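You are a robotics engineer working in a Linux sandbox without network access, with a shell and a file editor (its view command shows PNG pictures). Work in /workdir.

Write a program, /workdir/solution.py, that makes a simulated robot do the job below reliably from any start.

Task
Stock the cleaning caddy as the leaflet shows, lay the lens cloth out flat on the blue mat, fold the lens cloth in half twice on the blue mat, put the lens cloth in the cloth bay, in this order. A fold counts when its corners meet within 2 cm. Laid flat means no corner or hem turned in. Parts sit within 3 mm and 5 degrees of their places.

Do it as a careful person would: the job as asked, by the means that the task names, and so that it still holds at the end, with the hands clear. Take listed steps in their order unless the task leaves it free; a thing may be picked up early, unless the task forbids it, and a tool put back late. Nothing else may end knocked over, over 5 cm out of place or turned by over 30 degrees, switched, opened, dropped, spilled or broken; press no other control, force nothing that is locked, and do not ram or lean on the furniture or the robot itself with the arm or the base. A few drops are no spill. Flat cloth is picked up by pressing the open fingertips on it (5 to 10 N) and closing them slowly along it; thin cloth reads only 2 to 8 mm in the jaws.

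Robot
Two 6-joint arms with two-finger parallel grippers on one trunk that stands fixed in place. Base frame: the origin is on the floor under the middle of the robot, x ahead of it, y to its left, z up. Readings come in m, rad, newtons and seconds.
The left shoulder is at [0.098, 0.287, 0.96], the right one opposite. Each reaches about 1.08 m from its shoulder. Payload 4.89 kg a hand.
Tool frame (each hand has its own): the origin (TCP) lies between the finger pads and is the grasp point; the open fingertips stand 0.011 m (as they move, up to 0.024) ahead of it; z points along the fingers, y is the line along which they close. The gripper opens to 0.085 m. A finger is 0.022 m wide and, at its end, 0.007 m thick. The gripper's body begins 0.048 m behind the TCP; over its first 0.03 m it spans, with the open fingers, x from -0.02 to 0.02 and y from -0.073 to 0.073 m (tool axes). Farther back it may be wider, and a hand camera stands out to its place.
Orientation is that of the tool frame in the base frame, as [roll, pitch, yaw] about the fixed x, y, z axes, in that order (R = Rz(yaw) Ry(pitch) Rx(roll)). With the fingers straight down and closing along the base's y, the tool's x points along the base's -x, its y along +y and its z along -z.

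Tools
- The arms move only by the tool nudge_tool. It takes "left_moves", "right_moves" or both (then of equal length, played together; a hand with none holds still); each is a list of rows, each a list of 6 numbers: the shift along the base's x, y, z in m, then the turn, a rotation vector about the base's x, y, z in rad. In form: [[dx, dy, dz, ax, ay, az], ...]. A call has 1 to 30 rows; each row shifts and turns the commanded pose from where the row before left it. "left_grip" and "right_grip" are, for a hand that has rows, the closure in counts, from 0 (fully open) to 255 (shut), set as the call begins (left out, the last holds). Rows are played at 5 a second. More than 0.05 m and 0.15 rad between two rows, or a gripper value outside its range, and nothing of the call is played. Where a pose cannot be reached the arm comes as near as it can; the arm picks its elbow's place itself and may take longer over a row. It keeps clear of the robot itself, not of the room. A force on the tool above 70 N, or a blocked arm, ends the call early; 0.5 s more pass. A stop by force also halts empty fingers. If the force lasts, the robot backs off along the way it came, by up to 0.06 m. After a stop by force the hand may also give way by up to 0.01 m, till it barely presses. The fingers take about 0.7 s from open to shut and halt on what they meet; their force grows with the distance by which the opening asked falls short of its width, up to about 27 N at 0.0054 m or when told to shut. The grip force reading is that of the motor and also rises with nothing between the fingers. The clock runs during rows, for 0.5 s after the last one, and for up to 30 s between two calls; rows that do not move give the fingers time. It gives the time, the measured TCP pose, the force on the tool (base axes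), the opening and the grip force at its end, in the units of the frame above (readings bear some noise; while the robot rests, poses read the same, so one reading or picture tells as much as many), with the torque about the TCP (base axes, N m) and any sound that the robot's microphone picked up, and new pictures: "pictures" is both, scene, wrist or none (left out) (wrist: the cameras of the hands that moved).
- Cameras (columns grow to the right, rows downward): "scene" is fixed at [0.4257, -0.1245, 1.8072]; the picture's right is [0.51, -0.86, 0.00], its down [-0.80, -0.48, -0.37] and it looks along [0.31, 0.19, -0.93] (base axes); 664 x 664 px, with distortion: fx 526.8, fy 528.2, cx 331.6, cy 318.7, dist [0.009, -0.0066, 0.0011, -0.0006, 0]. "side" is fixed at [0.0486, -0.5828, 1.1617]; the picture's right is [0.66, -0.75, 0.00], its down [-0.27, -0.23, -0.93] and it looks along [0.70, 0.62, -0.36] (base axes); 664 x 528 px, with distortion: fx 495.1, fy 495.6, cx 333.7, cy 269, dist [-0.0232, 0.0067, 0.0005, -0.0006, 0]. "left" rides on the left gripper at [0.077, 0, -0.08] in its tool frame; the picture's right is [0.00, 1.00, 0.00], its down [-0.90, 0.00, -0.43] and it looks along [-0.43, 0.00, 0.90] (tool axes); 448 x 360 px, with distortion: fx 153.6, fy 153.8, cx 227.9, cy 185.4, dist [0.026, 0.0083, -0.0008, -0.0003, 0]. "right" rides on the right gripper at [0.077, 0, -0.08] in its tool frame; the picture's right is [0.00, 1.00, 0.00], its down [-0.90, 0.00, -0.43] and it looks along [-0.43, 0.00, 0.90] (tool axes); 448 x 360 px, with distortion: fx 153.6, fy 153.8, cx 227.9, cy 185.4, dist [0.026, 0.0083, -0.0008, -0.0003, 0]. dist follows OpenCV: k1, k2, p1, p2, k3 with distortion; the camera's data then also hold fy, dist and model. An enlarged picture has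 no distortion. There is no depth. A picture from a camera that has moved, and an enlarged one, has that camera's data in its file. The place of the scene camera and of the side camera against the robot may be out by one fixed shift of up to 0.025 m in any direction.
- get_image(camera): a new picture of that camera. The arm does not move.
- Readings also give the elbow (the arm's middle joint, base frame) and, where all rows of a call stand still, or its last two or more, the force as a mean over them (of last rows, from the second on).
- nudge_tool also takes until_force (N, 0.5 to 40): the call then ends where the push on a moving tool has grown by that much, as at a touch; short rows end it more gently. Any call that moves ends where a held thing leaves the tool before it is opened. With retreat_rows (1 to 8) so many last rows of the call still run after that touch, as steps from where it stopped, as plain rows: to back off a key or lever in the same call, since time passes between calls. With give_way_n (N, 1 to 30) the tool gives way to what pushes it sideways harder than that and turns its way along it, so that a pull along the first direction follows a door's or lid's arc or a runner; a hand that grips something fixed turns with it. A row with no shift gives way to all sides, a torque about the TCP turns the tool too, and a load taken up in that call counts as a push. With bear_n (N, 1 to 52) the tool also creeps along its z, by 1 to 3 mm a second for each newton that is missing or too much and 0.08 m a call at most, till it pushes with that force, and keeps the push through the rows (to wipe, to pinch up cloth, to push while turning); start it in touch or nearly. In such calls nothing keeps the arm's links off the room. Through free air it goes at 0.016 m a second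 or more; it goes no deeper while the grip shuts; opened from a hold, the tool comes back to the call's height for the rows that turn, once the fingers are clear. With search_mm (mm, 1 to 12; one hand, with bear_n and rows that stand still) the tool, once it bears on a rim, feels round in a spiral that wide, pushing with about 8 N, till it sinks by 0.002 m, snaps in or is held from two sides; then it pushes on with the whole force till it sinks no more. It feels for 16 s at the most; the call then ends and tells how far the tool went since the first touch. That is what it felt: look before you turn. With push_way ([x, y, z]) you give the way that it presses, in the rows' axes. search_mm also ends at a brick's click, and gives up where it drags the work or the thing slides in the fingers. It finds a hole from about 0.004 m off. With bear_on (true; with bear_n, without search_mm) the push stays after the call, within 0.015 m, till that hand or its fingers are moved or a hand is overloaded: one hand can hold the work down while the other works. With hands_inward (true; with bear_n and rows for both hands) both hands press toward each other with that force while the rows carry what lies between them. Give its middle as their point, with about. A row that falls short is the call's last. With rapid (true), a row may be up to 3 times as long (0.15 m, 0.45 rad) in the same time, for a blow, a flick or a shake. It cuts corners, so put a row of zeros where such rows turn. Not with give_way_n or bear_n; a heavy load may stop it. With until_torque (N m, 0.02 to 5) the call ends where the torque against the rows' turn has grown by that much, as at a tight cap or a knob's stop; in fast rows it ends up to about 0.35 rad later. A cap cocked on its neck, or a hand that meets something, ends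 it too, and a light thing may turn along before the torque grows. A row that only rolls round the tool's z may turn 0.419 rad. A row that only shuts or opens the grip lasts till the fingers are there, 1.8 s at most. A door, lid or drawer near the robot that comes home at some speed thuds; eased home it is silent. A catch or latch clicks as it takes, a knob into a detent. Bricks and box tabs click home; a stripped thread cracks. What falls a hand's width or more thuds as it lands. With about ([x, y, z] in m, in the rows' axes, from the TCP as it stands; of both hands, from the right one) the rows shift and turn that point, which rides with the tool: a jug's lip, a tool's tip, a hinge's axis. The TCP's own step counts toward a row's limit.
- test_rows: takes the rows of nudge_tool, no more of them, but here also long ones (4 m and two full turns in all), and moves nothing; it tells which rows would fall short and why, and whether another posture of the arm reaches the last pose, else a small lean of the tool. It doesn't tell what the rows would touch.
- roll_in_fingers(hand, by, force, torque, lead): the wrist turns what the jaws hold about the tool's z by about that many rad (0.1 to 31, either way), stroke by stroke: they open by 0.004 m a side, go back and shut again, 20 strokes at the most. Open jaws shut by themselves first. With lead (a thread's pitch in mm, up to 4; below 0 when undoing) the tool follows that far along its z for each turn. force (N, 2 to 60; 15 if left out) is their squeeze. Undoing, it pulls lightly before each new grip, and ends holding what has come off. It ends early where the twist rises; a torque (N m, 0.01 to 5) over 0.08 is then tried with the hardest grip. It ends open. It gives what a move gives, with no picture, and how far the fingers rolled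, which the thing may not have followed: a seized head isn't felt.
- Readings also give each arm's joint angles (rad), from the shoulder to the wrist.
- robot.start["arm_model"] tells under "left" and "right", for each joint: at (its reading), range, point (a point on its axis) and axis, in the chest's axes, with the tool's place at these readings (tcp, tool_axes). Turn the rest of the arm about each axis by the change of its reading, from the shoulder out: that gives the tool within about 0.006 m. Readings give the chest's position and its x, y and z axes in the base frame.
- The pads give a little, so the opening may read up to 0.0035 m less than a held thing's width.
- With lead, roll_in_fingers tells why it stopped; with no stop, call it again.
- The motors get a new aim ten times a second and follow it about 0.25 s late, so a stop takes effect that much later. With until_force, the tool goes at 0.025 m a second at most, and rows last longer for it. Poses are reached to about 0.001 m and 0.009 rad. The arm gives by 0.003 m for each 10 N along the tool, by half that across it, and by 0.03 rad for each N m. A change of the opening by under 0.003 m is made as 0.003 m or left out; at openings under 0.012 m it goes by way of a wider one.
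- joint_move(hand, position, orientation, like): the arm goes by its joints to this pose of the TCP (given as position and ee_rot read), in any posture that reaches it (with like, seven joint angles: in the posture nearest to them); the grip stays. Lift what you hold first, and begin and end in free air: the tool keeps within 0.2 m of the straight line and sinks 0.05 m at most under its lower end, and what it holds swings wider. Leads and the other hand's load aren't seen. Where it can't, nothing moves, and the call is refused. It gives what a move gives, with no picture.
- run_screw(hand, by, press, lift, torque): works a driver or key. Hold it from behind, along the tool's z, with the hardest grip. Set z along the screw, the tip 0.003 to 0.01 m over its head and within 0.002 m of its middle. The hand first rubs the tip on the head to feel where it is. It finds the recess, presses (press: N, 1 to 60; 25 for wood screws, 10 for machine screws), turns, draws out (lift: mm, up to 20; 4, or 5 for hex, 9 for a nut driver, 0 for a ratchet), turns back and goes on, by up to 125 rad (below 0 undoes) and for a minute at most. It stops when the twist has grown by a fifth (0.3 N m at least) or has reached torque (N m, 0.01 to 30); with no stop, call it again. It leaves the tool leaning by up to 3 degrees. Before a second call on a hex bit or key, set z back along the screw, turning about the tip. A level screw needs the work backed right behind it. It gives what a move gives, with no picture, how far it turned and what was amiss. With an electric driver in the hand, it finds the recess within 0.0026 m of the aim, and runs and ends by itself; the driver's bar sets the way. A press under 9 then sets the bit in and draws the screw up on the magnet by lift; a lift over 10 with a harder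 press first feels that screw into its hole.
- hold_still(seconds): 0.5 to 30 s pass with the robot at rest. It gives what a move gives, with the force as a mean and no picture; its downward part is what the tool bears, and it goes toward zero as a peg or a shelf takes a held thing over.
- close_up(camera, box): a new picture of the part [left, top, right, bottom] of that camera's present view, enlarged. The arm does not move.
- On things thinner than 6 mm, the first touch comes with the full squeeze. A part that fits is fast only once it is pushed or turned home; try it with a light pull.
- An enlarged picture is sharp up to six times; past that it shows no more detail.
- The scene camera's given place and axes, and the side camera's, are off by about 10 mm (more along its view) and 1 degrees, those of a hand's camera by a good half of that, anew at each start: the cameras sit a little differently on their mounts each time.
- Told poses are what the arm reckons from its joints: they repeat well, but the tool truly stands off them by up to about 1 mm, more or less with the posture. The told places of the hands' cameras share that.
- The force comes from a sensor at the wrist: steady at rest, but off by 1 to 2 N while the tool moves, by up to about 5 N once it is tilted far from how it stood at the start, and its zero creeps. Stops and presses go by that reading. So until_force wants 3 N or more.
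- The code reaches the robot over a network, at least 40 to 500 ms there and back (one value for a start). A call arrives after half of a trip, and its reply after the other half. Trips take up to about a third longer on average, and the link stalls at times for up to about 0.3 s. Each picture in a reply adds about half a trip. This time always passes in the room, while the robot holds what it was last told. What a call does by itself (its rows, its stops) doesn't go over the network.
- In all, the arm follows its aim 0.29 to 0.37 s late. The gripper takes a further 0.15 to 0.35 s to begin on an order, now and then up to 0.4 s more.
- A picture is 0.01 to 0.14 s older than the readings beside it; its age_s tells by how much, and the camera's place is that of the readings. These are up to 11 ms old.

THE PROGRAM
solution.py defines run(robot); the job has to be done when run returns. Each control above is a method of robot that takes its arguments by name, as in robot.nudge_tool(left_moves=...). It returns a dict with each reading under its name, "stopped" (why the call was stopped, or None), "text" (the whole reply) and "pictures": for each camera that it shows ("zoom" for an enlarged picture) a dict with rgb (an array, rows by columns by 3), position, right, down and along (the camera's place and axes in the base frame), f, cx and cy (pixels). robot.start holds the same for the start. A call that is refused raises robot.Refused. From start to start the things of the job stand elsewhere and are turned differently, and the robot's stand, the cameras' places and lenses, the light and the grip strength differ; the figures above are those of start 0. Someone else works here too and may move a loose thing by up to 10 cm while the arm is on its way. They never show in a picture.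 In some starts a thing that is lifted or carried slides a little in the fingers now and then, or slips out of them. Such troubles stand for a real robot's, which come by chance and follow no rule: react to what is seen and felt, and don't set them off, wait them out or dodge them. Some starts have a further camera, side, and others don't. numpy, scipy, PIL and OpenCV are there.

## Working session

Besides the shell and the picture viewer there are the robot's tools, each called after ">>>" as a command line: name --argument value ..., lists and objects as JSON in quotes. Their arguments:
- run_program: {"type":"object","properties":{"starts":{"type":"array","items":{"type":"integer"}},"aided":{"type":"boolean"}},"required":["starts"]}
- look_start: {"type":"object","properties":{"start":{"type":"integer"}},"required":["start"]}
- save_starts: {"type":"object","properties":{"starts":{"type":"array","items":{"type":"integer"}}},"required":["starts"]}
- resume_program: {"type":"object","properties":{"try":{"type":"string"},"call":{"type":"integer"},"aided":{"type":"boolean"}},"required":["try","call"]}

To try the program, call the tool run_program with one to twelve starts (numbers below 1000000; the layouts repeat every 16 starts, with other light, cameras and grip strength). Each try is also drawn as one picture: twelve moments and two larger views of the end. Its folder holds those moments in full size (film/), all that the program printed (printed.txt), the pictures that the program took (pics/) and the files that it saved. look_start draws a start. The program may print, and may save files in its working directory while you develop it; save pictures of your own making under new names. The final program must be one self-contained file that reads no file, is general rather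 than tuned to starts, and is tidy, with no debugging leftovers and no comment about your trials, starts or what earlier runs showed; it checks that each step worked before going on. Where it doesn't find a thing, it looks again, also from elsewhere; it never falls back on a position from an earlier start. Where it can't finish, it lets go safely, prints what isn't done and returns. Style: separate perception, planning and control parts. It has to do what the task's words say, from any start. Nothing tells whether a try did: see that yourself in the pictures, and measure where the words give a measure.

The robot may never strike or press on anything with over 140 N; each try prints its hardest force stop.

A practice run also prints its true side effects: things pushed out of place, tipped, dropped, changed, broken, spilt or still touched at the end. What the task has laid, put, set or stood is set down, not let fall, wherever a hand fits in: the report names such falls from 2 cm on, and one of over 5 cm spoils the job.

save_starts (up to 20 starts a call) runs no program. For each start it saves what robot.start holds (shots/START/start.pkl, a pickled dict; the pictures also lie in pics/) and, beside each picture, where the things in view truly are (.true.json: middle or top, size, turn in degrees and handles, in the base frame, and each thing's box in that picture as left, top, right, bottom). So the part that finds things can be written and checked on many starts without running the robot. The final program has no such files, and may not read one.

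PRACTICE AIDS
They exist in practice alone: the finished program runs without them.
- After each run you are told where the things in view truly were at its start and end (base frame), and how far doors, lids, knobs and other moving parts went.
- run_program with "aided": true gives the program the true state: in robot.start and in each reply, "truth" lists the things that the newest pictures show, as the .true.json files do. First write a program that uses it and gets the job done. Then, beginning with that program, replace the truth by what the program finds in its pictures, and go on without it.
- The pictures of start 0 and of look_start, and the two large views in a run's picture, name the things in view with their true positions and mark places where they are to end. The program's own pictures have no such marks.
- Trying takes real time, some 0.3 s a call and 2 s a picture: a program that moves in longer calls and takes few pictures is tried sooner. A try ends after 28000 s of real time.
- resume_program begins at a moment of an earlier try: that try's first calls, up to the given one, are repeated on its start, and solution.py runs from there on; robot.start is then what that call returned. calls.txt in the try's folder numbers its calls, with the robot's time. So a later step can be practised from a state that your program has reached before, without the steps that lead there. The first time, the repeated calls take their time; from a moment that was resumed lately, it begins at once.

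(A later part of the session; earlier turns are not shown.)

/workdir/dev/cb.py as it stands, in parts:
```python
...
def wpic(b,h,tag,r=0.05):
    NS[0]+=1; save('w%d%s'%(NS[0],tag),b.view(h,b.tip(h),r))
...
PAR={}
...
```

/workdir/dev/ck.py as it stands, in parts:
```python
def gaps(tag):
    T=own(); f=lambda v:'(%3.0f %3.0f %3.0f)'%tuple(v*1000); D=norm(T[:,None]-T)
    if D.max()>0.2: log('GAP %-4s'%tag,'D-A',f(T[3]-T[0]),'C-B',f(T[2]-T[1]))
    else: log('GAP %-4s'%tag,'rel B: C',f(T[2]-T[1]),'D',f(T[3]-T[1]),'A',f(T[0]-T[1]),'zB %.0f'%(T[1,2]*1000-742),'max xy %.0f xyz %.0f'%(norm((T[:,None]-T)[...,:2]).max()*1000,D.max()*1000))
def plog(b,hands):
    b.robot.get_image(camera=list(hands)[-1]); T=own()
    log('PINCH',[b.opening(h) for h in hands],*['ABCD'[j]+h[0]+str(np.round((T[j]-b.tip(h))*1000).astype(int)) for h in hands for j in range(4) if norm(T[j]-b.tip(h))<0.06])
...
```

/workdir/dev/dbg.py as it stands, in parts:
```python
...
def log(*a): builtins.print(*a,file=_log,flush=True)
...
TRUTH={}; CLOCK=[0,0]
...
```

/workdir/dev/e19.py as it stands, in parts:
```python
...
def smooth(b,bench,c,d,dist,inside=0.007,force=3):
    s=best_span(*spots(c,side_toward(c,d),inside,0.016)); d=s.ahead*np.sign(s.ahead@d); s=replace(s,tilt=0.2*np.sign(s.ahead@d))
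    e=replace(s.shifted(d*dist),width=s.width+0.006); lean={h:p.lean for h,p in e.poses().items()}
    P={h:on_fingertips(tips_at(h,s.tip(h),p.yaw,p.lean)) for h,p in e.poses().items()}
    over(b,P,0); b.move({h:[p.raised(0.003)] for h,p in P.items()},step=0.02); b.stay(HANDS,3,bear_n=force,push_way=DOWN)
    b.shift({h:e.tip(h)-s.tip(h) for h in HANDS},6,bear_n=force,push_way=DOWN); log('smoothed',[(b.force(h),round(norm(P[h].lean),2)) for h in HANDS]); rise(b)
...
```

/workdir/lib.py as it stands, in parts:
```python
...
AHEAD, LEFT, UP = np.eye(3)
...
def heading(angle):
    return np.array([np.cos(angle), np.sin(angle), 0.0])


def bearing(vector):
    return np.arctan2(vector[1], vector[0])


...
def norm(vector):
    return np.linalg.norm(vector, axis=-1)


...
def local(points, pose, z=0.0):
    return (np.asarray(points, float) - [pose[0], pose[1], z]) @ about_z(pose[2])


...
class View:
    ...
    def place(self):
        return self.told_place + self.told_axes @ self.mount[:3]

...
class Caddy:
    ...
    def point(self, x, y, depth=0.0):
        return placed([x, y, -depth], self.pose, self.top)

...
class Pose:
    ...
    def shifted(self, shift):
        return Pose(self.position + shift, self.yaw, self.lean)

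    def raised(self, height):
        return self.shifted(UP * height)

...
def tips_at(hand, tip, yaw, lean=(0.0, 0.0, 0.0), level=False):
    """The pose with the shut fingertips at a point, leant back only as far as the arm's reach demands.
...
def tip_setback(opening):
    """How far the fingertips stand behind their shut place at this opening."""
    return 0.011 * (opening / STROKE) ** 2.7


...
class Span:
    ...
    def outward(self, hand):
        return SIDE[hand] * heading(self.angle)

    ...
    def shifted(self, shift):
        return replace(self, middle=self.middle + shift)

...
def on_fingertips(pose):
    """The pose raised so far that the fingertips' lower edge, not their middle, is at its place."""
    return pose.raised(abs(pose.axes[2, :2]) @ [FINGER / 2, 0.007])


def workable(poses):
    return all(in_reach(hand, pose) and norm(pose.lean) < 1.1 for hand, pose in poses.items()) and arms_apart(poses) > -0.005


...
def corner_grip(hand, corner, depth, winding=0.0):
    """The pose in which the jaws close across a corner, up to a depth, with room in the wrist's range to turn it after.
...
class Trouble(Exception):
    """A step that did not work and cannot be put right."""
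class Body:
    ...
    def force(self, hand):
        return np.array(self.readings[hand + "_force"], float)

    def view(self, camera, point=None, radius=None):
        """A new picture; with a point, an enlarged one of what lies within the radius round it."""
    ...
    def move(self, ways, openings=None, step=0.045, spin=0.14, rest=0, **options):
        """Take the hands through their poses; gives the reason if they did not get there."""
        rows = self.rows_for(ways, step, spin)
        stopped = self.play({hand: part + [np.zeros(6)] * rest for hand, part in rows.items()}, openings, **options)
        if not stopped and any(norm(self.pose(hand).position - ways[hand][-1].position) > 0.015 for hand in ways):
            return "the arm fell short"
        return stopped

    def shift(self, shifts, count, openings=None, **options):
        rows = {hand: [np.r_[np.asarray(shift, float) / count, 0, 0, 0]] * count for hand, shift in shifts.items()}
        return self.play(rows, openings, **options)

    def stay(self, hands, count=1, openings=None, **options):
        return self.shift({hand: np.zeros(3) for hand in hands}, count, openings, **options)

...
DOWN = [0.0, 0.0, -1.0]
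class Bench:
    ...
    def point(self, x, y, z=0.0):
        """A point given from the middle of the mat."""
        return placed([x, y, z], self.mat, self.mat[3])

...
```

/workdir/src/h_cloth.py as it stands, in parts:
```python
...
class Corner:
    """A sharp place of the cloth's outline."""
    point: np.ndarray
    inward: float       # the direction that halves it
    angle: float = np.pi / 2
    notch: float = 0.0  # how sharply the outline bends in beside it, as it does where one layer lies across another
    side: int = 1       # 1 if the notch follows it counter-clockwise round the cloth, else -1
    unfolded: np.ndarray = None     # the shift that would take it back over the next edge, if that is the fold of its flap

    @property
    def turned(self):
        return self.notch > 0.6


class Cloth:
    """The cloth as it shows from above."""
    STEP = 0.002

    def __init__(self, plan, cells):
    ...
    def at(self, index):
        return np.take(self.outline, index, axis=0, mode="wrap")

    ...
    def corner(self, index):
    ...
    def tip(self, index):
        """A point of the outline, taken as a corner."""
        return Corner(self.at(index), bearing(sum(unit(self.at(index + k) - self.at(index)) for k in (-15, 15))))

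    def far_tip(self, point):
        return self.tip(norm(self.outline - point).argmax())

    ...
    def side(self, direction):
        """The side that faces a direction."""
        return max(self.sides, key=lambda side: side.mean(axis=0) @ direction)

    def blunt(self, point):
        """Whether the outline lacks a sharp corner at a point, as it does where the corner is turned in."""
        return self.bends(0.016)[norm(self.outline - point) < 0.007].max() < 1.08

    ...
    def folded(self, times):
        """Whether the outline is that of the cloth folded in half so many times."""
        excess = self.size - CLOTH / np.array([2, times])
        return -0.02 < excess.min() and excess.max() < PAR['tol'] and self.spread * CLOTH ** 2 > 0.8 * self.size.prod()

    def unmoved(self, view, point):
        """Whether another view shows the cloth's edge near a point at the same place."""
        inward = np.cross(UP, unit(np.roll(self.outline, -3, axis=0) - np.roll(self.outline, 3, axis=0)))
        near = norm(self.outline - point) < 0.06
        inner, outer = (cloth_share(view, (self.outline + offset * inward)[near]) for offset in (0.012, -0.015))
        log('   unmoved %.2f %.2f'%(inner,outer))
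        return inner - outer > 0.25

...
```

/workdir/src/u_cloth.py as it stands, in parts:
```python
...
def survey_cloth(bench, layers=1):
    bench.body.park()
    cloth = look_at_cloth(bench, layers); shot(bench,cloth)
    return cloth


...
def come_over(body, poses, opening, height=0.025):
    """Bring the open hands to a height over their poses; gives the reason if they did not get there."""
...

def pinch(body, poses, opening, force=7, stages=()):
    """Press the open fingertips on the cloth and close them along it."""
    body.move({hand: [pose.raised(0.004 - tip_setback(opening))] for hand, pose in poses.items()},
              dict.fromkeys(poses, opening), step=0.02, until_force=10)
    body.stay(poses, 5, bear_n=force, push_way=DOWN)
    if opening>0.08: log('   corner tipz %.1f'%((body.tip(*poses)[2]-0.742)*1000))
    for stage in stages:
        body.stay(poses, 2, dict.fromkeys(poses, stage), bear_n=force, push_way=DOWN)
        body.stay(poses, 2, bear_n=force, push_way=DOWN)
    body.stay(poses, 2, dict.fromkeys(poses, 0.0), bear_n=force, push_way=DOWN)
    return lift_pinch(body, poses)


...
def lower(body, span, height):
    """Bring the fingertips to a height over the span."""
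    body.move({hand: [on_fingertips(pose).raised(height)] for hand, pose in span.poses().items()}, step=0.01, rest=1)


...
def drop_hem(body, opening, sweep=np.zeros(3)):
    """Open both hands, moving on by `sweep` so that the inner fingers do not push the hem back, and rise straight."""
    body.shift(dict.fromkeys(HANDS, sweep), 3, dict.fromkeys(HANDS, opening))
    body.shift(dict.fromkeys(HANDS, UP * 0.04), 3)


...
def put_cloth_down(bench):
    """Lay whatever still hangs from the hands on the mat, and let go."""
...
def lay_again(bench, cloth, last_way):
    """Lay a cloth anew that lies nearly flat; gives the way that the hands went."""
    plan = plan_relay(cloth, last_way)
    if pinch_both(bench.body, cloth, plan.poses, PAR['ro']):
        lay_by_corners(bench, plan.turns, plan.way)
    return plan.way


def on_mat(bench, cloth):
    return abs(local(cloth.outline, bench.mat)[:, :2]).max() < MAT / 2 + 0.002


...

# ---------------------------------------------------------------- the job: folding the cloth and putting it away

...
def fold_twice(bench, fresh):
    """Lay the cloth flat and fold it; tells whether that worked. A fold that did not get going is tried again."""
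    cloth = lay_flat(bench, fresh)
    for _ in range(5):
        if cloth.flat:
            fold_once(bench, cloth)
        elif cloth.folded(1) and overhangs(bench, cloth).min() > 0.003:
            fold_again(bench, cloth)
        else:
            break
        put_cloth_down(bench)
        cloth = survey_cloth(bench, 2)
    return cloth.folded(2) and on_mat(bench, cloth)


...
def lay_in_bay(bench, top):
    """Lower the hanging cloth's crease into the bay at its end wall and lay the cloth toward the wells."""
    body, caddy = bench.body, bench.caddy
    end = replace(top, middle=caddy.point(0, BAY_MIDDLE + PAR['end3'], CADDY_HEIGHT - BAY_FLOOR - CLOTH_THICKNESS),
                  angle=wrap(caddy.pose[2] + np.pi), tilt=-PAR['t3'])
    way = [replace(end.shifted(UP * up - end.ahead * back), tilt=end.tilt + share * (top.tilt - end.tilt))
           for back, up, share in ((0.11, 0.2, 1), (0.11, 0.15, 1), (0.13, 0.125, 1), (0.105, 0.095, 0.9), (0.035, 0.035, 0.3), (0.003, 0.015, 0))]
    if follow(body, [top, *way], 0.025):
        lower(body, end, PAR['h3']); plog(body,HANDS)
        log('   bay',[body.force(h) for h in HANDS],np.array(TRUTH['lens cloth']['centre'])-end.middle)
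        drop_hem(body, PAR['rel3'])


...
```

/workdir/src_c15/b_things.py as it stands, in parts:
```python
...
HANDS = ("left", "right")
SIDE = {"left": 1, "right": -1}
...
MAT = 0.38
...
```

```bash
cd /workdir && sed -n 60,100p dev/e19.py; grep -l smoothed runs/*/log.txt | head; for f in $(grep -l smoothed runs/*/log.txt | head -6); do echo == $f; grep -E -B3 -A3 'smoothed' $f | cut -c1-200 | head -30; done
```

```text
def spans_on(a,b): return [Span(at((a+b)/2,a[2]),np.pi/2+wrap(bearing(p-q)-np.pi/2),norm(a-b)) for p,q in ((a,b),(b,a))]
def best_span(a,b):
    def cost(s):
        P=s.poses(True); return sum(norm(p.lean) for p in P.values())+abs(s.angle-np.pi/2)*0.3+5*(not workable(P))
    return min(spans_on(a,b),key=cost)
def side_toward(c,d): return max(c.sides,key=lambda s:s.mean(0)@d)
def hem_round(b,bench,c,d,sign,style,m):
    w=0.045; s=best_span(*spots(c,side_toward(c,d),w/2+m,0.014)); P={h:on_fingertips(p) for h,p in s.poses(True).items()}; log('span',s)
    over(b,P,w); pinch(b,P,w)
    tilt={'a':0.26,'b':-0.5,'c':0,'d':-0.5,'e':-0.9,'f':0.6}[style]
    end=hang_lay(b,bench,now(b),Span(at(bench.point(sign*0.10,0),level(bench)),np.pi/2,0,sign*tilt),sign); d=sign*end.ahead
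    if style in 'ac':
        down(b,end,0.001); b.stay(HANDS,4,bear_n=4,push_way=DOWN); b.stay(HANDS,5,{h:0.085 if style=='a' else w for h in HANDS},bear_n=4,push_way=DOWN)
        if style=='a': b.shift({h:d*0.03 for h in HANDS},5,bear_n=4,push_way=DOWN)
    else:
        down(b,end,0.018 if style=='d' else 0.005); b.stay(HANDS,2,{h:0.03 for h in HANDS})
    rise(b,d)
def smooth(b,bench,c,d,dist,inside=0.007,force=3):
    s=best_span(*spots(c,side_toward(c,d),inside,0.016)); d=s.ahead*np.sign(s.ahead@d); s=replace(s,tilt=0.2*np.sign(s.ahead@d))
    e=replace(s.shifted(d*dist),width=s.width+0.006); lean={h:p.lean for h,p in e.poses().items()}
    P={h:on_fingertips(tips_at(h,s.tip(h),p.yaw,p.lean)) for h,p in e.poses().items()}
    over(b,P,0); b.move({h:[p.raised(0.003)] for h,p in P.items()},step=0.02); b.stay(HANDS,3,bear_n=force,push_way=DOWN)
    b.shift({h:e.tip(h)-s.tip(h) for h in HANDS},6,bear_n=force,push_way=DOWN); log('smoothed',[(b.force(h),round(norm(P[h].lean),2)) for h in HANDS]); rise(b)
def run(robot):
    robot=Spy(robot); b=Body(robot); bench=Bench(b); n=int(os.getcwd().split('start')[-1]); X=np.array([1.,0,0]); Y=np.array([0,1.,0])
    sign,style,m,tilt=VAR[n]; log(VAR[n])
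    try:
        bench.measure(); heap(b,bench,tilt,0.0); c=look(b,bench,'r1')
        hem_round(b,bench,c,Y,sign,style,m); c=look(b,bench,'r2'+style)
        smooth(b,bench,c,sign*X,0.04); c=look(b,bench,'s')
        hem_round(b,bench,c,-X,sign,style,m); c=look(b,bench,'r3')
        smooth(b,bench,c,sign*X,0.04); c=look(b,bench,'s')
    finally: dump(bench)
VAR={14:(-1,'a',.002,.6),30:(-1,'b',.006,.6),46:(-1,'c',.006,.6),62:(-1,'d',.006,.3),78:(-1,'e',.006,.3),94:(-1,'f',-.008,.9),
     2:(1,'b',.006,.6),18:(1,'d',.002,.6),34:(1,'e',.002,.9),1:(1,'b',-.008,.3),17:(-1,'b',.002,.9),33:(1,'c',.002,.6)}
runs/024_start1/log.txt
runs/024_start14/log.txt
runs/024_start17/log.txt
runs/024_start18/log.txt
runs/024_start2/log.txt
runs/024_start30/log.txt
runs/024_start33/log.txt
runs/024_start34/log.txt
runs/024_start46/log.txt
runs/024_start62/log.txt
== runs/024_start1/log.txt
taut 0.224 [0.0019, 0.0023]
[52 118] r2b cloth [[0.935, -0.02, 0.775], [0.653, -0.016, 0.757], [0.652, -0.254, 0.743], [0.94, -0.245, 0.743]] 0.9 0.775
   spread 0.837 chords [0.2831 0.2418 0.2841 0.2611] arcs [0.29  0.254 0.292 0.272] folds 1418 err [ 2.1904  3.961  21.1514 26.1794]
smoothed [(array([-1.6,  0.8,  3.8]), np.float64(0.49)), (array([-2.7,  0.5,  4.2]), np.float64(0.1))]
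[60 135] s cloth [[0.944, -0.025, 0.756], [0.653, -0.02, 0.756], [0.661, -0.259, 0.743], [0.961, -0.244, 0.743]] 0.91 0.76
   spread 0.852 chords [0.2953 0.2499 0.2714 0.2647] arcs [0.302 0.268 0.278 0.274] folds 1446 err [ 2.5858  3.0693 31.7653 29.0223]
span Span(middle=array([ 0.6751, -0.124 ,  0.7452]), angle=np.float64(1.583416187008388), width=np.float64(0.23773781762319593), tilt=0.0)
--
taut 0.244 [0.0027, 0.0023]
[73 171] r3 cloth [[0.73, -0.034, 0.743], [0.96, 0.005, 0.743], [0.948, -0.255, 0.757], [0.661, -0.238, 0.751]] 0.84 0.764
   spread 0.790 chords [0.2882 0.2589 0.2546 0.2384] arcs [0.296 0.272 0.264 0.246] folds 299 err [ 4.7064  4.9595  1.4388 42.4623]
smoothed [(array([1.9, 0.5, 0.2]), np.float64(0.55)), (array([-1.2, -0.1,  3.2]), np.float64(0.16))]
[81 188] s cloth [[0.73, -0.034, 0.743], [0.969, -0.004, 0.743], [0.98, -0.259, 0.753], [0.683, -0.251, 0.751]] 0.85 0.768
   spread 0.808 chords [0.2966 0.2625 0.2592 0.2423] arcs [0.304 0.278 0.268 0.248] folds 359 err [ 4.9424  3.9909  9.9864 36.437 ]
== runs/024_start14/log.txt
taut 0.259 [0.0019, 0.009]
[54 119] r2a cloth [[0.68, -0.202, 0.743], [0.966, -0.223, 0.743], [0.974, 0.073, 0.743], [0.703, 0.049, 0.743]] 0.94 0.764
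   spread 0.887 chords [0.2669 0.2945 0.2546 0.2845] arcs [0.274 0.302 0.262 0.31 ] folds 1910 err [24.3809  2.2787  0.9636 22.2471]
smoothed [(array([ 3.7, -1.3,  2.6]), np.float64(0.2)), (array([ 0.4, -0.2, -0.5]), np.float64(0.2))]
[62 134] s cloth [[0.669, -0.21, 0.746], [0.957, -0.202, 0.747], [0.936, 0.096, 0.743], [0.67, 0.056, 0.743]] 0.95 0.758
   spread 0.900 chords [0.2842 0.2968 0.2626 0.2749] arcs [0.296 0.304 0.27  0.292] folds 2183 err [ 4.2888  1.1861  1.2049 11.9833]
span Span(middle=array([ 0.696 , -0.0732,  0.7441]), angle=np.float64(1.5741845381777777), width=np.float64(0.26785169515523544), tilt=0.0)
--
taut 0.282 [0.0019, 0.0029]
[77 170] r3 cloth [[0.707, -0.221, 0.743], [0.971, -0.189, 0.743], [0.942, 0.107, 0.743], [0.709, 0.047, 0.743]] 0.92 0.769
   spread 0.854 chords [0.2591 0.2946 0.2524 0.2917] arcs [0.266 0.302 0.26  0.304] folds 2523 err [ 4.8139  2.9732  1.1295 28.8531]
smoothed [(array([ 5.4, -0.7,  3.8]), np.float64(0.2)), (array([3.1, 0.4, 3.1]), np.float64(0.2))]
[85 185] s cloth [[0.64, -0.224, 0.743], [0.936, -0.213, 0.743], [0.936, 0.084, 0.743], [0.707, 0.046, 0.748]] 0.91 0.768
   spread 0.857 chords [0.2928 0.293  0.2423 0.296 ] arcs [0.3   0.3   0.25  0.312] folds 2350 err [ 3.6879  2.6557  1.4859 27.4706]
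== runs/024_start17/log.txt
taut 0.263 [0.0032, 0.0024]
[52 114] r2b cloth [[0.732, 0.031, 0.751], [0.94, 0.032, 0.743], [0.955, -0.267, 0.743], [0.731, -0.258, 0.745]] 0.85 0.767
   spread 0.790 chords [0.241  0.2959 0.2355 0.2761] arcs [0.248 0.302 0.266 0.284] folds 1085 err [18.6991  2.5218  2.139  34.9349]
smoothed [(array([1.8, 0.2, 2.3]), np.float64(0.2)), (array([1.9, 0.5, 1.5]), np.float64(0.2))]
[60 129] s cloth [[0.749, 0.021, 0.75], [0.94, 0.016, 0.743], [0.924, -0.285, 0.743], [0.701, -0.256, 0.746]] 0.86 0.76
   spread 0.808 chords [0.2472 0.2989 0.232  0.2789] arcs [0.254 0.306 0.248 0.288] folds 1394 err [26.0684  1.5913  2.1982 44.1339]
span Span(middle=array([ 0.7139, -0.1285,  0.745 ]), angle=np.float64(1.4581241754467906), width=np.float64(0.25801427333088656), tilt=0.0)
--
taut 0.277 [0.0032, 0.0036]
[73 164] r3 cloth [[0.75, 0.025, 0.747], [0.969, -0.014, 0.743], [0.921, -0.295, 0.743], [0.726, -0.242, 0.768]] 0.84 0.768
   spread 0.780 chords [0.2294 0.2814 0.2385 0.2809] arcs [0.24  0.288 0.262 0.288] folds 2003 err [35.341   4.8865  2.174  21.8412]
smoothed [(array([ 1.8, -0.3,  2.7]), np.float64(0.2)), (array([0.5, 0.8, 1. ]), np.float64(0.2))]
[81 179] s cloth [[0.761, 0.02, 0.747], [0.968, -0.017, 0.743], [0.915, -0.301, 0.743], [0.696, -0.225, 0.757]] 0.89 0.77
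   spread 0.827 chords [0.2516 0.2835 0.2426 0.2738] arcs [0.264 0.29  0.264 0.288] folds 2000 err [37.5432  4.3558  2.1719 34.9032]
== runs/024_start18/log.txt
   over: the arm fell short
   [55 122] stopped: stopped in row 6 (left hand): the arm was blocked (forearm on something outside); the commanded pose is now the measured one
   [57 126] stopped: stopped in row 5 (left hand): the arm was blocked (forearm on something outside); the commanded pose is now the measured one
smoothed [(array([-0.7,  1.9,  1.1]), np.float64(2.47)), (array([-2.4,  2. , -3.1]), np.float64(2.55))]
[61 133] s cloth [[0.999, 0.077, 0.745], [0.72, 0.057, 0.745], [0.728, -0.243, 0.743], [1.007, -0.209, 0.758]] 0.95 0.764
   spread 0.893 chords [0.2795 0.2816 0.2742 0.2974] arcs [0.288 0.3   0.284 0.306] folds 318 err [3.0114 2.571  4.0062 2.7428]
span Span(middle=array([ 0.7498, -0.0935,  0.7444]), angle=np.float64(1.5933285799884134), width=np.float64(0.2675130126217377), tilt=0.0)
--
   over: the arm fell short
   [77 175] stopped: stopped in row 5 (left hand): the arm was blocked (forearm on something outside); the commanded pose is now the measured one
   [79 179] stopped: stopped in row 4 (left hand): the arm was blocked (forearm on something outside); the commanded pose is now the measured one
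smoothed [(array([-1.4,  2.2,  1.2]), np.float64(2.48)), (array([-2.2,  1.7, -3.8]), np.float64(2.53))]
[83 186] s cloth [[0.738, 0.093, 0.743], [0.974, 0.071, 0.756], [0.98, -0.224, 0.744], [0.736, -0.211, 0.747]] 0.9 0.758
   spread 0.848 chords [0.2621 0.2944 0.2673 0.2994] arcs [0.27  0.3   0.278 0.306] folds 813 err [ 3.2926 21.0613 31.5377  3.0676]
== runs/024_start2/log.txt
   over: the arm fell short
   [55] text: clock: 115.8 left_position: [0.7219, 0.1423, 0.9448] left_ee_rot: [1.211, -0.409, 1.466] left_force: [7.2, 4.0, 0.0] left_wrist_torque: [0.18, -0.39, -0.78] left_opening: 0.0 left_finger
   [57 120] stopped: stopped in row 6 (left hand): the arm was blocked (forearm on something outside); the commanded pose is now the measured one
smoothed [(array([6.7, 3.9, 0.9]), np.float64(2.44)), (array([-0.5, -3. ,  3.4]), np.float64(2.6))]
[61 127] s cloth [[0.951, -0.177, 0.761], [0.775, -0.19, 0.753], [0.717, 0.027, 0.744], [0.956, 0.034, 0.745]] 0.74 0.768
   spread 0.708 chords [0.2271 0.2346 0.2665 0.2496] arcs [0.238 0.246 0.274 0.26 ] folds 2271 err [27.7004 49.2167 29.8875  2.1269]
span Span(middle=array([ 0.7728, -0.096 ,  0.7446]), angle=np.float64(1.7864317215687198), width=np.float64(0.230230619203111), tilt=0.0)
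--
   [76] text: clock: 164.6 left_position: [0.6953, 0.1668, 0.9606] left_ee_rot: [1.264, -0.25, 1.392] left_force: [7.1, 3.5, 1.0] left_wrist_torque: [0.18, -0.23, -0.73] left_opening: 0.0 left_finger_
   over: the arm fell short
   [77] text: clock: 165.7 left_position: [0.716, 0.1388, 0.9436] left_ee_rot: [1.19, -0.429, 1.475] left_force: [7.1, 3.6, 1.2] left_wrist_torque: [0.22, -0.26, -0.74] left_opening: 0.0 left_finger_f
smoothed [(array([7.2, 3.5, 0.8]), np.float64(2.47)), (array([-0.7, -3.1,  2.9]), np.float64(2.56))]
[83 176] s cloth [[0.755, -0.193, 0.754], [0.946, -0.179, 0.754], [0.947, 0.058, 0.746], [0.736, 0.027, 0.743]] 0.73 0.768
   spread 0.690 chords [0.2165 0.2596 0.2468 0.2519] arcs [0.222 0.266 0.258 0.258] folds 1327 err [32.6919 46.6098 38.2256  3.4842]
== runs/024_start30/log.txt
taut 0.229 [0.0047, 0.0032]
[52 110] r2b cloth [[0.631, 0.015, 0.748], [0.911, -0.02, 0.743], [0.777, -0.197, 0.755], [0.749, -0.085, 0.757]] 0.51 0.774
   spread 0.473 chords [0.0841 0.2185 0.2665 0.2473] arcs [0.094 0.234 0.294 0.29 ] folds 3752 err [83.7765  1.5617  2.3808 44.9831]
smoothed [(array([0.1, 0.8, 0.5]), np.float64(0.2)), (array([4.4, 0.8, 4. ]), np.float64(0.2))]
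[60 125] s cloth [[0.62, 0.013, 0.747], [0.911, -0.02, 0.743], [0.777, -0.197, 0.754], [0.749, -0.084, 0.756]] 0.55 0.769
   spread 0.497 chords [0.1031 0.22   0.267  0.243 ] arcs [0.122 0.236 0.276 0.298] folds 3352 err [103.2534   1.0005   3.2337  69.5481]
span Span(middle=array([ 0.6892, -0.0699,  0.7442]), angle=np.float64(1.8185926663485708), width=np.float64(0.23681091466710666), tilt=0.0)
--
taut 0.269 [0.0027, 0.0045]
[73 160] r3 cloth [[0.761, 0.133, 0.747], [0.938, -0.104, 0.743], [0.78, -0.161, 0.747], [0.799, -0.099, 0.743]] 0.65 0.764
   spread 0.592 chords [0.1016 0.2    0.2924 0.3442] arcs [0.112 0.204 0.298 0.366] folds 584 err [104.348   70.4848   1.9805   1.6696]
smoothed [(array([-0.1,  0.1,  1.5]), np.float64(0.2)), (array([1.5, 0.3, 1.2]), np.float64(0.2))]
[81 175] s cloth [[0.755, 0.134, 0.746], [0.938, -0.104, 0.743], [0.779, -0.162, 0.746], [0.799, -0.099, 0.743]] 0.66 0.766
   spread 0.598 chords [0.1062 0.2016 0.2962 0.3441] arcs [0.116 0.206 0.302 0.364] folds 543 err [108.2375  70.0005   2.7914   1.6986]
```

```bash
cd /workdir && for n in 64 66 67 68 69 70 71 72; do echo "== $n"; awk '/ r1 /{print; exit} {print}' runs/050_start$n/log.txt | grep -E 'squeeze|PINCH|taut|hang| r1 ' | cut -c1-190; done
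```

```text
== 64
   squeeze left 0.0030 [0.8675 0.3616 0.7522] 0.0
   squeeze left 0.0042 [0.8659 0.3613 0.7509] 0.0025
PINCH [0.0025] Al[13 10  3]
   squeeze right 0.0060 [0.7578 0.1503 0.7496] 0.0025
PINCH [0.0025] Br[ 6  1 -2]
taut 0.290 [0.0025, 0.0022]
[92 161] hang cloth [[0.71, 0.132, 1.077], [0.697, -0.167, 1.073], [0.686, -0.164, 0.805], [0.688, 0.12, 0.803]] 0.11 1.086
[100 177] r1 spread 0.904 open 0.97 chords [0.28  0.285 0.288 0.291] size [0.298 0.32 ] flat False
== 66
   squeeze left 0.0030 [0.9373 0.3465 0.7511] 0.0
   squeeze left 0.0042 [0.9355 0.3459 0.75  ] 0.0025
PINCH [0.0025] Al[ 5 14 -9]
   squeeze right 0.0060 [0.8344 0.1307 0.7477] 0.0
   squeeze right 0.0072 [0.8357 0.1311 0.7458] 0.0012
   squeeze right 0.0084 [0.8371 0.1318 0.7449] 0.0015
PINCH [0.0015] Br[ -4   3 -15]
taut 0.251 [0.0019, 0.0015]
[104 162] hang cloth [[0.754, 0.065, 1.063], [0.743, -0.206, 1.06], [0.714, -0.215, 0.798], [0.734, 0.066, 0.812]] 0.12 1.082
[112 177] r1 spread 0.875 open 0.94 chords [0.287 0.259 0.293 0.289] size [0.29  0.311] flat False
== 67
   squeeze left 0.0030 [0.9516 0.3378 0.7521] 0.0
   squeeze left 0.0042 [0.9507 0.336  0.7514] 0.0024
PINCH [0.0024] Al[10  8  6]
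   squeeze right 0.0060 [0.8493 0.1238 0.7468] 0.0
   squeeze right 0.0072 [0.8505 0.1241 0.7458] 0.0
   squeeze right 0.0084 [0.8523 0.1242 0.7441] 0.0012
   squeeze right 0.0096 [0.8541 0.1244 0.7443] 0.0024
PINCH [0.0024] Br[ -2   7 -17]
taut 0.264 [0.0024, 0.0027]
[116 228] hang cloth [[0.758, 0.016, 1.079], [0.753, -0.258, 1.053], [0.727, -0.273, 0.794], [0.74, 0.01, 0.798]] 0.1 1.079
[124 244] r1 spread 0.873 open 0.93 chords [0.279 0.271 0.294 0.292] size [0.293 0.316] flat False
== 68
   squeeze left 0.0030 [0.8861 0.3462 0.7526] 0.0
   squeeze left 0.0042 [0.8857 0.3456 0.751 ] 0.0024
PINCH [0.0024] Al[9 8 7]
   squeeze right 0.0060 [0.7869 0.1296 0.7518] 0.0
   squeeze right 0.0072 [0.7888 0.1309 0.7507] 0.002
PINCH [0.002] Br[  3  -1 -12]
taut 0.286 [0.0024, 0.002]
[96 157] hang cloth [[0.706, 0.075, 1.081], [0.7, -0.22, 1.064], [0.691, -0.216, 0.8], [0.682, 0.066, 0.801]] 0.11 1.081
[104 173] r1 spread 0.932 open 0.98 chords [0.286 0.286 0.294 0.293] size [0.302 0.313] flat True
== 69
   squeeze left 0.0030 [0.8866 0.3458 0.7482] 0.0028
PINCH [0.0028] Al[12 10  0]
   squeeze right 0.0060 [0.783  0.1324 0.7513] 0.0
   squeeze right 0.0072 [0.7846 0.1321 0.7503] 0.0021
PINCH [0.0021] Br[12  3 -7]
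taut 0.290 [0.0028, 0.0024]
[108 222] hang cloth [[0.71, 0.081, 1.072], [0.694, -0.217, 1.065], [0.684, -0.204, 0.802], [0.657, 0.071, 0.817]] 0.11 1.086
[116 239] r1 spread 0.925 open 0.98 chords [0.286 0.285 0.294 0.295] size [0.299 0.31 ] flat True
== 70
   squeeze left 0.0030 [0.8864 0.4472 0.7537] 0.0004
   squeeze left 0.0042 [0.8844 0.4459 0.751 ] 0.0017
PINCH [0.0017] Al[ 14   4 -10]
   squeeze right 0.0060 [0.7977 0.2218 0.747 ] 0.0017
PINCH [0.0017] Br[-2 -1 10]
taut 0.288 [0.0017, 0.0017]
[104 205] hang cloth [[0.714, 0.172, 1.069], [0.697, -0.118, 1.086], [0.681, -0.096, 0.793], [0.698, 0.184, 0.822]] 0.11 1.092
[112 222] r1 spread 0.945 open 1.0 chords [0.297 0.283 0.29  0.295] size [0.304 0.313] flat True
== 71
   squeeze left 0.0030 [0.9357 0.2962 0.7535] 0.0
   squeeze left 0.0042 [0.9349 0.2957 0.7514] 0.0024
PINCH [0.0024] Al[10  9  5]
   squeeze right 0.0060 [0.8399 0.0785 0.7493] 0.002
PINCH [0.002] Br[-1  0  9]
taut 0.289 [0.0024, 0.0011]
[100 187] hang cloth [[0.758, 0.029, 1.079], [0.749, -0.27, 1.084], [0.729, -0.256, 0.799], [0.731, 0.027, 0.804]] 0.1 1.09
[108 203] r1 spread 0.945 open 1.0 chords [0.299 0.291 0.291 0.293] size [0.303 0.313] flat True
== 72
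   squeeze left 0.0030 [0.885  0.347  0.7528] 0.0
   squeeze left 0.0042 [0.8847 0.3456 0.7517] 0.0
   squeeze left 0.0054 [0.8835 0.3449 0.7505] 0.0023
PINCH [0.0023] Al[12  9  3]
   squeeze right 0.0060 [0.7885 0.1295 0.7508] 0.002
PINCH [0.002] Br[3 1 9]
taut 0.289 [0.0023, 0.002]
[101 182] hang cloth [[0.71, 0.079, 1.077], [0.699, -0.219, 1.084], [0.678, -0.206, 0.794], [0.691, 0.077, 0.803]] 0.1 1.089
[109 198] r1 spread 0.937 open 1.0 chords [0.3   0.289 0.295 0.291] size [0.301 0.317] flat True
```

```bash
cd /workdir && cp -r src src_c16 && python3 - <<'E'
import re
p='src/u_cloth.py'; s=open(p).read()
s=s.replace('''def pinch(body, poses, opening, force=7, stages=()):
    """Press the open fingertips on the cloth and close them along it."""
    body.move({hand: [pose.raised(0.004 - tip_setback(opening))] for hand, pose in poses.items()},
              dict.fromkeys(poses, opening), step=0.02, until_force=10)
    body.stay(poses, 5, bear_n=force, push_way=DOWN)
    if opening>0.08: log('   corner tipz %.1f'%((body.tip(*poses)[2]-0.742)*1000))
    for stage in stages:
        body.stay(poses, 2, dict.fromkeys(poses, stage), bear_n=force, push_way=DOWN)
        body.stay(poses, 2, bear_n=force, push_way=DOWN)
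    body.stay(poses, 2, dict.fromkeys(poses, 0.0), bear_n=force, push_way=DOWN)
''','''def press(body, poses, opening, force, stages=()):
    """Press the fingertips on the cloth and, still pressing, take the jaws through some openings."""
    body.move({hand: [pose.raised(0.004 - tip_setback(opening))] for hand, pose in poses.items()},
              dict.fromkeys(poses, opening), step=0.02, until_force=10)
    body.stay(poses, 5, bear_n=force, push_way=DOWN)
    for stage in stages:
        body.stay(poses, 2, dict.fromkeys(poses, stage), bear_n=force, push_way=DOWN)
        body.stay(poses, 2, bear_n=force, push_way=DOWN)


def pinch(body, poses, opening, force=7, stages=()):
    """Press the open fingertips on the cloth and close them along it."""
    press(body, poses, opening, force, stages)
    body.stay(poses, 2, dict.fromkeys(poses, 0.0), bear_n=force, push_way=DOWN)
''')
a=s.index('def on_mat(bench, cloth):'); b=s.index('# ---------------------------------------------------------------- the job: folding')
s=s[:a]+'''def smooth(bench, cloth, slant):
    """Stroke the cloth toward two opposite corners: the far left and near right one (slant 1) or the other two (-1)."""
    body, o = bench.body, PAR['sm']
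    corners = {hand: cloth.far_tip(cloth.middle - SIDE[hand] * (LEFT + slant * AHEAD)) for hand in HANDS}
    corners = {hand: replace(corner, inward=bearing(cloth.middle - corner.point)) for hand, corner in corners.items()}
    poses = {hand: corner_grip(hand, corner, o['depth']) for hand, corner in corners.items()}
    strokes = {hand: -heading(corner.inward) * o['stroke'] for hand, corner in corners.items()}
    poses = {hand: on_fingertips(tips_at(hand, at(pose.tip, corners[hand].point[2]) + strokes[hand], pose.yaw, level=True)).shifted(-strokes[hand])
             for hand, pose in poses.items()}
    if workable(poses) and not come_over(body, poses, o['open']) and cloth.unmoved(body.view("left"), corners["left"].point):
        press(body, poses, o['open'], o['force'], o['stages'])
        body.shift(strokes, int(o['stroke'] / 0.006) + 2, bear_n=o['pull'], push_way=DOWN)
        log('   smoothed',slant,[body.force(h).round(1) for h in HANDS],[round(float(norm(p.lean)),2) for p in poses.values()])
        body.shift(dict.fromkeys(HANDS, UP * 0.03), 3)


def on_mat(bench, cloth):
    return abs(local(cloth.outline, bench.mat)[:, :2]).max() < MAT / 2 + 0.002


def lay_flat(bench, fresh):
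    """Lay the cloth flat on the mat; `fresh` if it has not been handled yet."""
    way, slants = 1, []
    for _ in range(20):
        cloth = survey_cloth(bench)
        if cloth.spread > 0.65 and PAR.pop('again',0):
            way, slants = lay_again(bench, cloth, way), [1, -1]
        elif cloth.flat and on_mat(bench, cloth) and not (slants and PAR.get('force')):
            return cloth
        elif cloth.spread > 0.8 and on_mat(bench, cloth) and slants:
            smooth(bench, cloth, slants.pop())
        elif cloth.spread > 0.89 and on_mat(bench, cloth) and cloth.square:
            return cloth
        elif cloth.spread > 0.65:
            way, slants = lay_again(bench, cloth, way), [1, -1]
        else:
            way, slants = 1, [1, -1]
            (open_by_flap if fresh else open_by_diagonal)(bench, cloth)
        fresh = False
        put_cloth_down(bench)
    raise Trouble("the lens cloth does not lie flat")


'''+s[b:]
s=s.replace('''        if cloth.flat:
            fold_once''','''        if cloth.spread > 0.89 and cloth.square:
            fold_once''')
s=s.replace('''    return cloth.folded(2) and on_mat(bench, cloth)
''','''    return bool(cloth.folded(2) and on_mat(bench, cloth))
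''')
s=s.replace('''        lower(body, end, PAR['h3']); plog(body,HANDS)
        log('   bay',[body.force(h) for h in HANDS],np.array(TRUTH['lens cloth']['centre'])-end.middle)
        drop_hem(body, PAR['rel3'])
''','''        h,w=PAR['let']; poses={hand: on_fingertips(pose).raised(PAR['h3']) for hand, pose in end.poses().items()}
        poses['right']=poses['right'].shifted((UP-0.2*end.ahead-0.2*end.outward('right'))*(h-PAR['h3']))
        body.move({hand:[pose] for hand,pose in poses.items()},step=0.01,rest=1); plog(body,HANDS); gaps('held')
        log('   bay',[body.force(h) for h in HANDS],np.array(TRUTH['lens cloth']['centre'])-end.middle)
        body.stay(HANDS,4,{'left':PAR['rel3'],'right':w}); body.shift(dict.fromkeys(HANDS, UP * 0.04), 3); wpic(body,'right','rel',0.09); gaps('rel')
''')
open(p,'w').write(s)
p='src/h_cloth.py'; s=open(p).read()
s=s.replace('''    @property
    def flat(self):
        return self.spread > 0.915 and all(norm(side[0] - side[-1]) > 0.268 and not self.blunt(side[0]) for side in self.sides)
''','''    @property
    def square(self):
        """Whether all four corners show, each in its place."""
        return all(norm(side[0] - side[-1]) > 0.268 and not self.blunt(side[0]) for side in self.sides)

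    @property
    def flat(self):
        return self.spread > 0.915 and self.square
''')
open(p,'w').write(s)
E
cat dev/e36.py; cat src/b_things.py | sed -n 1,70p; sed -n 1,75p dev/dbg.py
```

```text
VAR={48:dict(),50:dict(kstage=(0.055,0.03)),51:dict(t3=0.25),53:dict(km=0.009),54:dict(kd={'left':0.036,'right':0.038},km=0.004),55:dict(rel3=0.03,h3=0.004),
     56:dict(kstage=(0.05,)),57:dict(kt=0.15,rel3=0.05),58:dict(rec=1),59:dict(rec=1),60:dict(rec=1),61:dict(again=1)}
def run(robot):
    b,bench,n=setup(robot); PAR.update(BASE); PAR.update(VAR[n]); log('VARIANT',VAR[n])
    try:
        bench.measure()
        def limit(v):
            if CLOCK[0]>430: Spy.limit=staticmethod(lambda v:0); raise Trouble('time')
        Spy.limit=staticmethod(limit)
        bench.look_for_caddy(); cad(bench,'first')
        if abs(wrap(bench.caddy.pose[2]+np.pi/2))>0.6 or local(at(bench.caddy.pose,0),bench.mat)[1]>-0.33: clear_mat(b,bench)
        log('RESULT',fold_twice(bench,not PAR.get('rec')) and put_away(bench))
    except Trouble as e: log('TROUBLE',e)
    finally: dump(bench)
# ---------------------------------------------------------------- the robot and the things of the job

HANDS = ("left", "right")
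SIDE = {"left": 1, "right": -1}
UPPER_ARM, FOREARM = 0.425, 0.392
STROKE = 0.085          # the widest opening of the jaws
FINGER = 0.022          # a finger's width
TIP = 0.023             # the shut fingertips, ahead of the TCP
PAD_END = 0.0095        # the end of an open pad's face, ahead of the TCP
MOUNT_ERROR = {"scene": [0.015, 0.015, 0.02] + [0.015] * 3,
               "left": [0.005] * 3 + [0.008] * 3,
               "right": [0.005] * 3 + [0.008] * 3}

BENCH_HEIGHT = 0.74     # a first guess; the height that counts is measured
MAT = 0.38
MAT_THICKNESS = 0.002
LEAFLET = [(x, y, 0.3) for x in (0.235, 0.4) for y in (-0.3, 0.3)]    # its room behind the mat
CLOTH = 0.30
CLOTH_THICKNESS = 0.0025

CADDY = (0.20, 0.33)    # its own y runs from the cloth bay to the wells
CADDY_HEIGHT = 0.030
BAY = (0.192, 0.1895)
BAY_MIDDLE = -0.0663
BAY_FLOOR = 0.004
WELL_DEPTH = 0.025


@dataclass(frozen=True)
class Kind:
    """A part for the caddy. Its shape is a stack of convex pieces, each a colour and rings of (height, radius)."""
    name: str
    well: tuple             # its place in the caddy's frame, as the leaflet shows it
    pieces: tuple
    grip_height: float      # of the fingertips over its foot
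    grip_width: float
    length: float = 0.0     # of a box, along its own y; the radii are then half its thickness

    @property
    def height(self):
        return self.pieces[-1][1][-1][0]

    @property
    def radius(self):
        return max(radius for _, rings in self.pieces for _, radius in rings)


def bottle(colour):
    return ((colour, ((0, 0.018), (0.029, 0.018))), ("white", ((0.029, 0.018), (0.060, 0.018))),
            (colour, ((0.060, 0.018), (0.064, 0.018), (0.075, 0.010))), ("white", ((0.075, 0.010), (0.091, 0.0097))))


KINDS = (   # in the leaflet's order
    Kind("air blower", (0.064, 0.131), (
        ("red", ((0.006, 0.018), (0.015, 0.022), (0.028, 0.024), (0.048, 0.024), (0.060, 0.0225), (0.074, 0.0155),
                 (0.0835, 0.006))), ("black", ((0.0835, 0.004), (0.122, 0.0015)))), 0.086, 0.007),
    Kind("rinse bottle", (0.0, 0.133), bottle("white"), 0.036, 0.036),
    Kind("lens cleaner bottle", (-0.066, 0.133), bottle("blue"), 0.036, 0.036),
    Kind("loupe", (0.028, 0.071), (
        ("black", ((0, 0.021), (0.030, 0.021), (0.038, 0.016))), ("black", ((0.038, 0.016), (0.0545, 0.0158))),
        ("glass", ((0.0545, 0.0115), (0.055, 0.0115)))), 0.036, 0.032),
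    Kind("lens brush", (-0.024, 0.071), (
        ("orange", ((0, 0.012), (0.051, 0.012), (0.060, 0.009))), ("metal", ((0.060, 0.009), (0.070, 0.009))),
        ("grey", ((0.070, 0.009), (0.088, 0.012), (0.094, 0.0105)))), 0.034, 0.024),
    Kind("swab tube", (-0.072, 0.071), (
        ("green", ((0, 0.015), (0.030, 0.015))), ("white", ((0.030, 0.015), (0.062, 0.015))),
        ("green", ((0.062, 0.015), (0.070, 0.015))), ("white", ((0.070, 0.0155), (0.084, 0.0153)))), 0.046, 0.031),
    Kind("lens tissue pack", (0.0783, 0.0645), (("purple", ((0, 0.011), (0.072, 0.011))),), 0.040, 0.022, 0.056),
)


import builtins, os, pickle, time
np.set_printoptions(precision=4, suppress=True, linewidth=170)
_log=open('log.txt','w')
def log(*a): builtins.print(*a,file=_log,flush=True)
def variant(): return int(os.getcwd().split('start')[-1].split('_')[0])//16
TRUTH={}; CLOCK=[0,0]
class Spy:
    def __init__(s,r): s._r=r; s.start=r.start; s.Refused=r.Refused; s._n(r.start)
    limit=staticmethod(lambda x:0)
    def _n(s,x):
        for t in x.get('truth') or []: TRUTH[t['name']]=t
        if 'clock' in x: CLOCK[0]=x['clock']
        if x.get('stopped') and 'as much as was asked' not in x['stopped']: log('   [%d %.0f] stopped:'%(CLOCK[1],CLOCK[0]),x['stopped'][:100])
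        s.limit(x)
        s.text=x.get('text','')
        if 'short' in s.text and not x.get('stopped'): log('   [%d] text:'%CLOCK[1],s.text[:400].replace('\n',' '))
        return x
    def __getattr__(s,n):
        f=getattr(s._r,n)
        def g(**k): CLOCK[1]+=1; return s._n(f(**k))
        return g
def own(): return np.array(TRUTH['lens cloth']['own_corners'])
def cl(tag=''):
    t=TRUTH['lens cloth']; log('[%d %.0f]'%(CLOCK[1],CLOCK[0]),tag,'cloth',t['own_corners'],t.get('lies_open'),t.get('top_z'))
def save(name,v): cv2.imwrite(name+'.png',v.rgb[:,:,::-1].astype(np.uint8))
def topview(v,P,rad,z=0.744,n=500):
    a=np.linspace(rad,-rad,n); X,Y=np.meshgrid(P[0]+a,P[1]+a,indexing='ij')
    return v.sample(v.pixel(np.stack([X,Y,X*0+z],-1))).astype(np.uint8)
def top(b,name,P,rad=0.25):
    v=b.view('scene',P,rad*1.2); cl(name); cv2.imwrite(name+'.png',topview(v,P,rad)[:,:,::-1])
def wz(b,name,h='left'): save(name,b.view(h,b.tip(h),0.05))
def err(p,tag):
    t=TRUTH[p.kind.name]; log('[%d %.0f]'%(CLOCK[1],CLOCK[0]),tag,p.kind.name,'%.2f'%p.score,np.round((p.foot+p.axes[:,2]*p.kind.height/2-t['centre'])*1000,1),'tilt',t['tilt'])
def cad(b,tag,goal=None):
    t=TRUTH['cleaning caddy']; c=b.caddy
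    log('[%d %.0f]'%(CLOCK[1],CLOCK[0]),tag,'caddy %.2f'%c.score,c.pose,'top %.4f'%c.top,'err',np.round((c.pose[:2]-t['centre'][:2])*1000,1),round(np.degrees(c.pose[2])-t['yaw'],1),goal)
VIEWS=[]
_view=Body.view
def _v(self,camera,*a):
    v=_view(self,camera,*a); VIEWS.append((CLOCK[1],camera,v,dict(TRUTH))); return v
Body.view=_v
def dump(bench=None):
    out=[dict(call=c,camera=k,rgb=v.rgb.astype(np.uint8),position=v.told_place,right=v.told_axes[:,0],down=v.told_axes[:,1],along=v.told_axes[:,2],f=v.focal[0],fy=v.focal[1],cx=v.centre[0]+.5,cy=v.centre[1]+.5,dist=v.dist,mount=v.mount,hand=v.hand and (v.hand.position,v.hand.axes,v.hand.opening),truth=t) for c,k,v,t in VIEWS]
    pickle.dump(dict(views=out,mat=bench and bench.mat),open('views.pkl','wb'))
```

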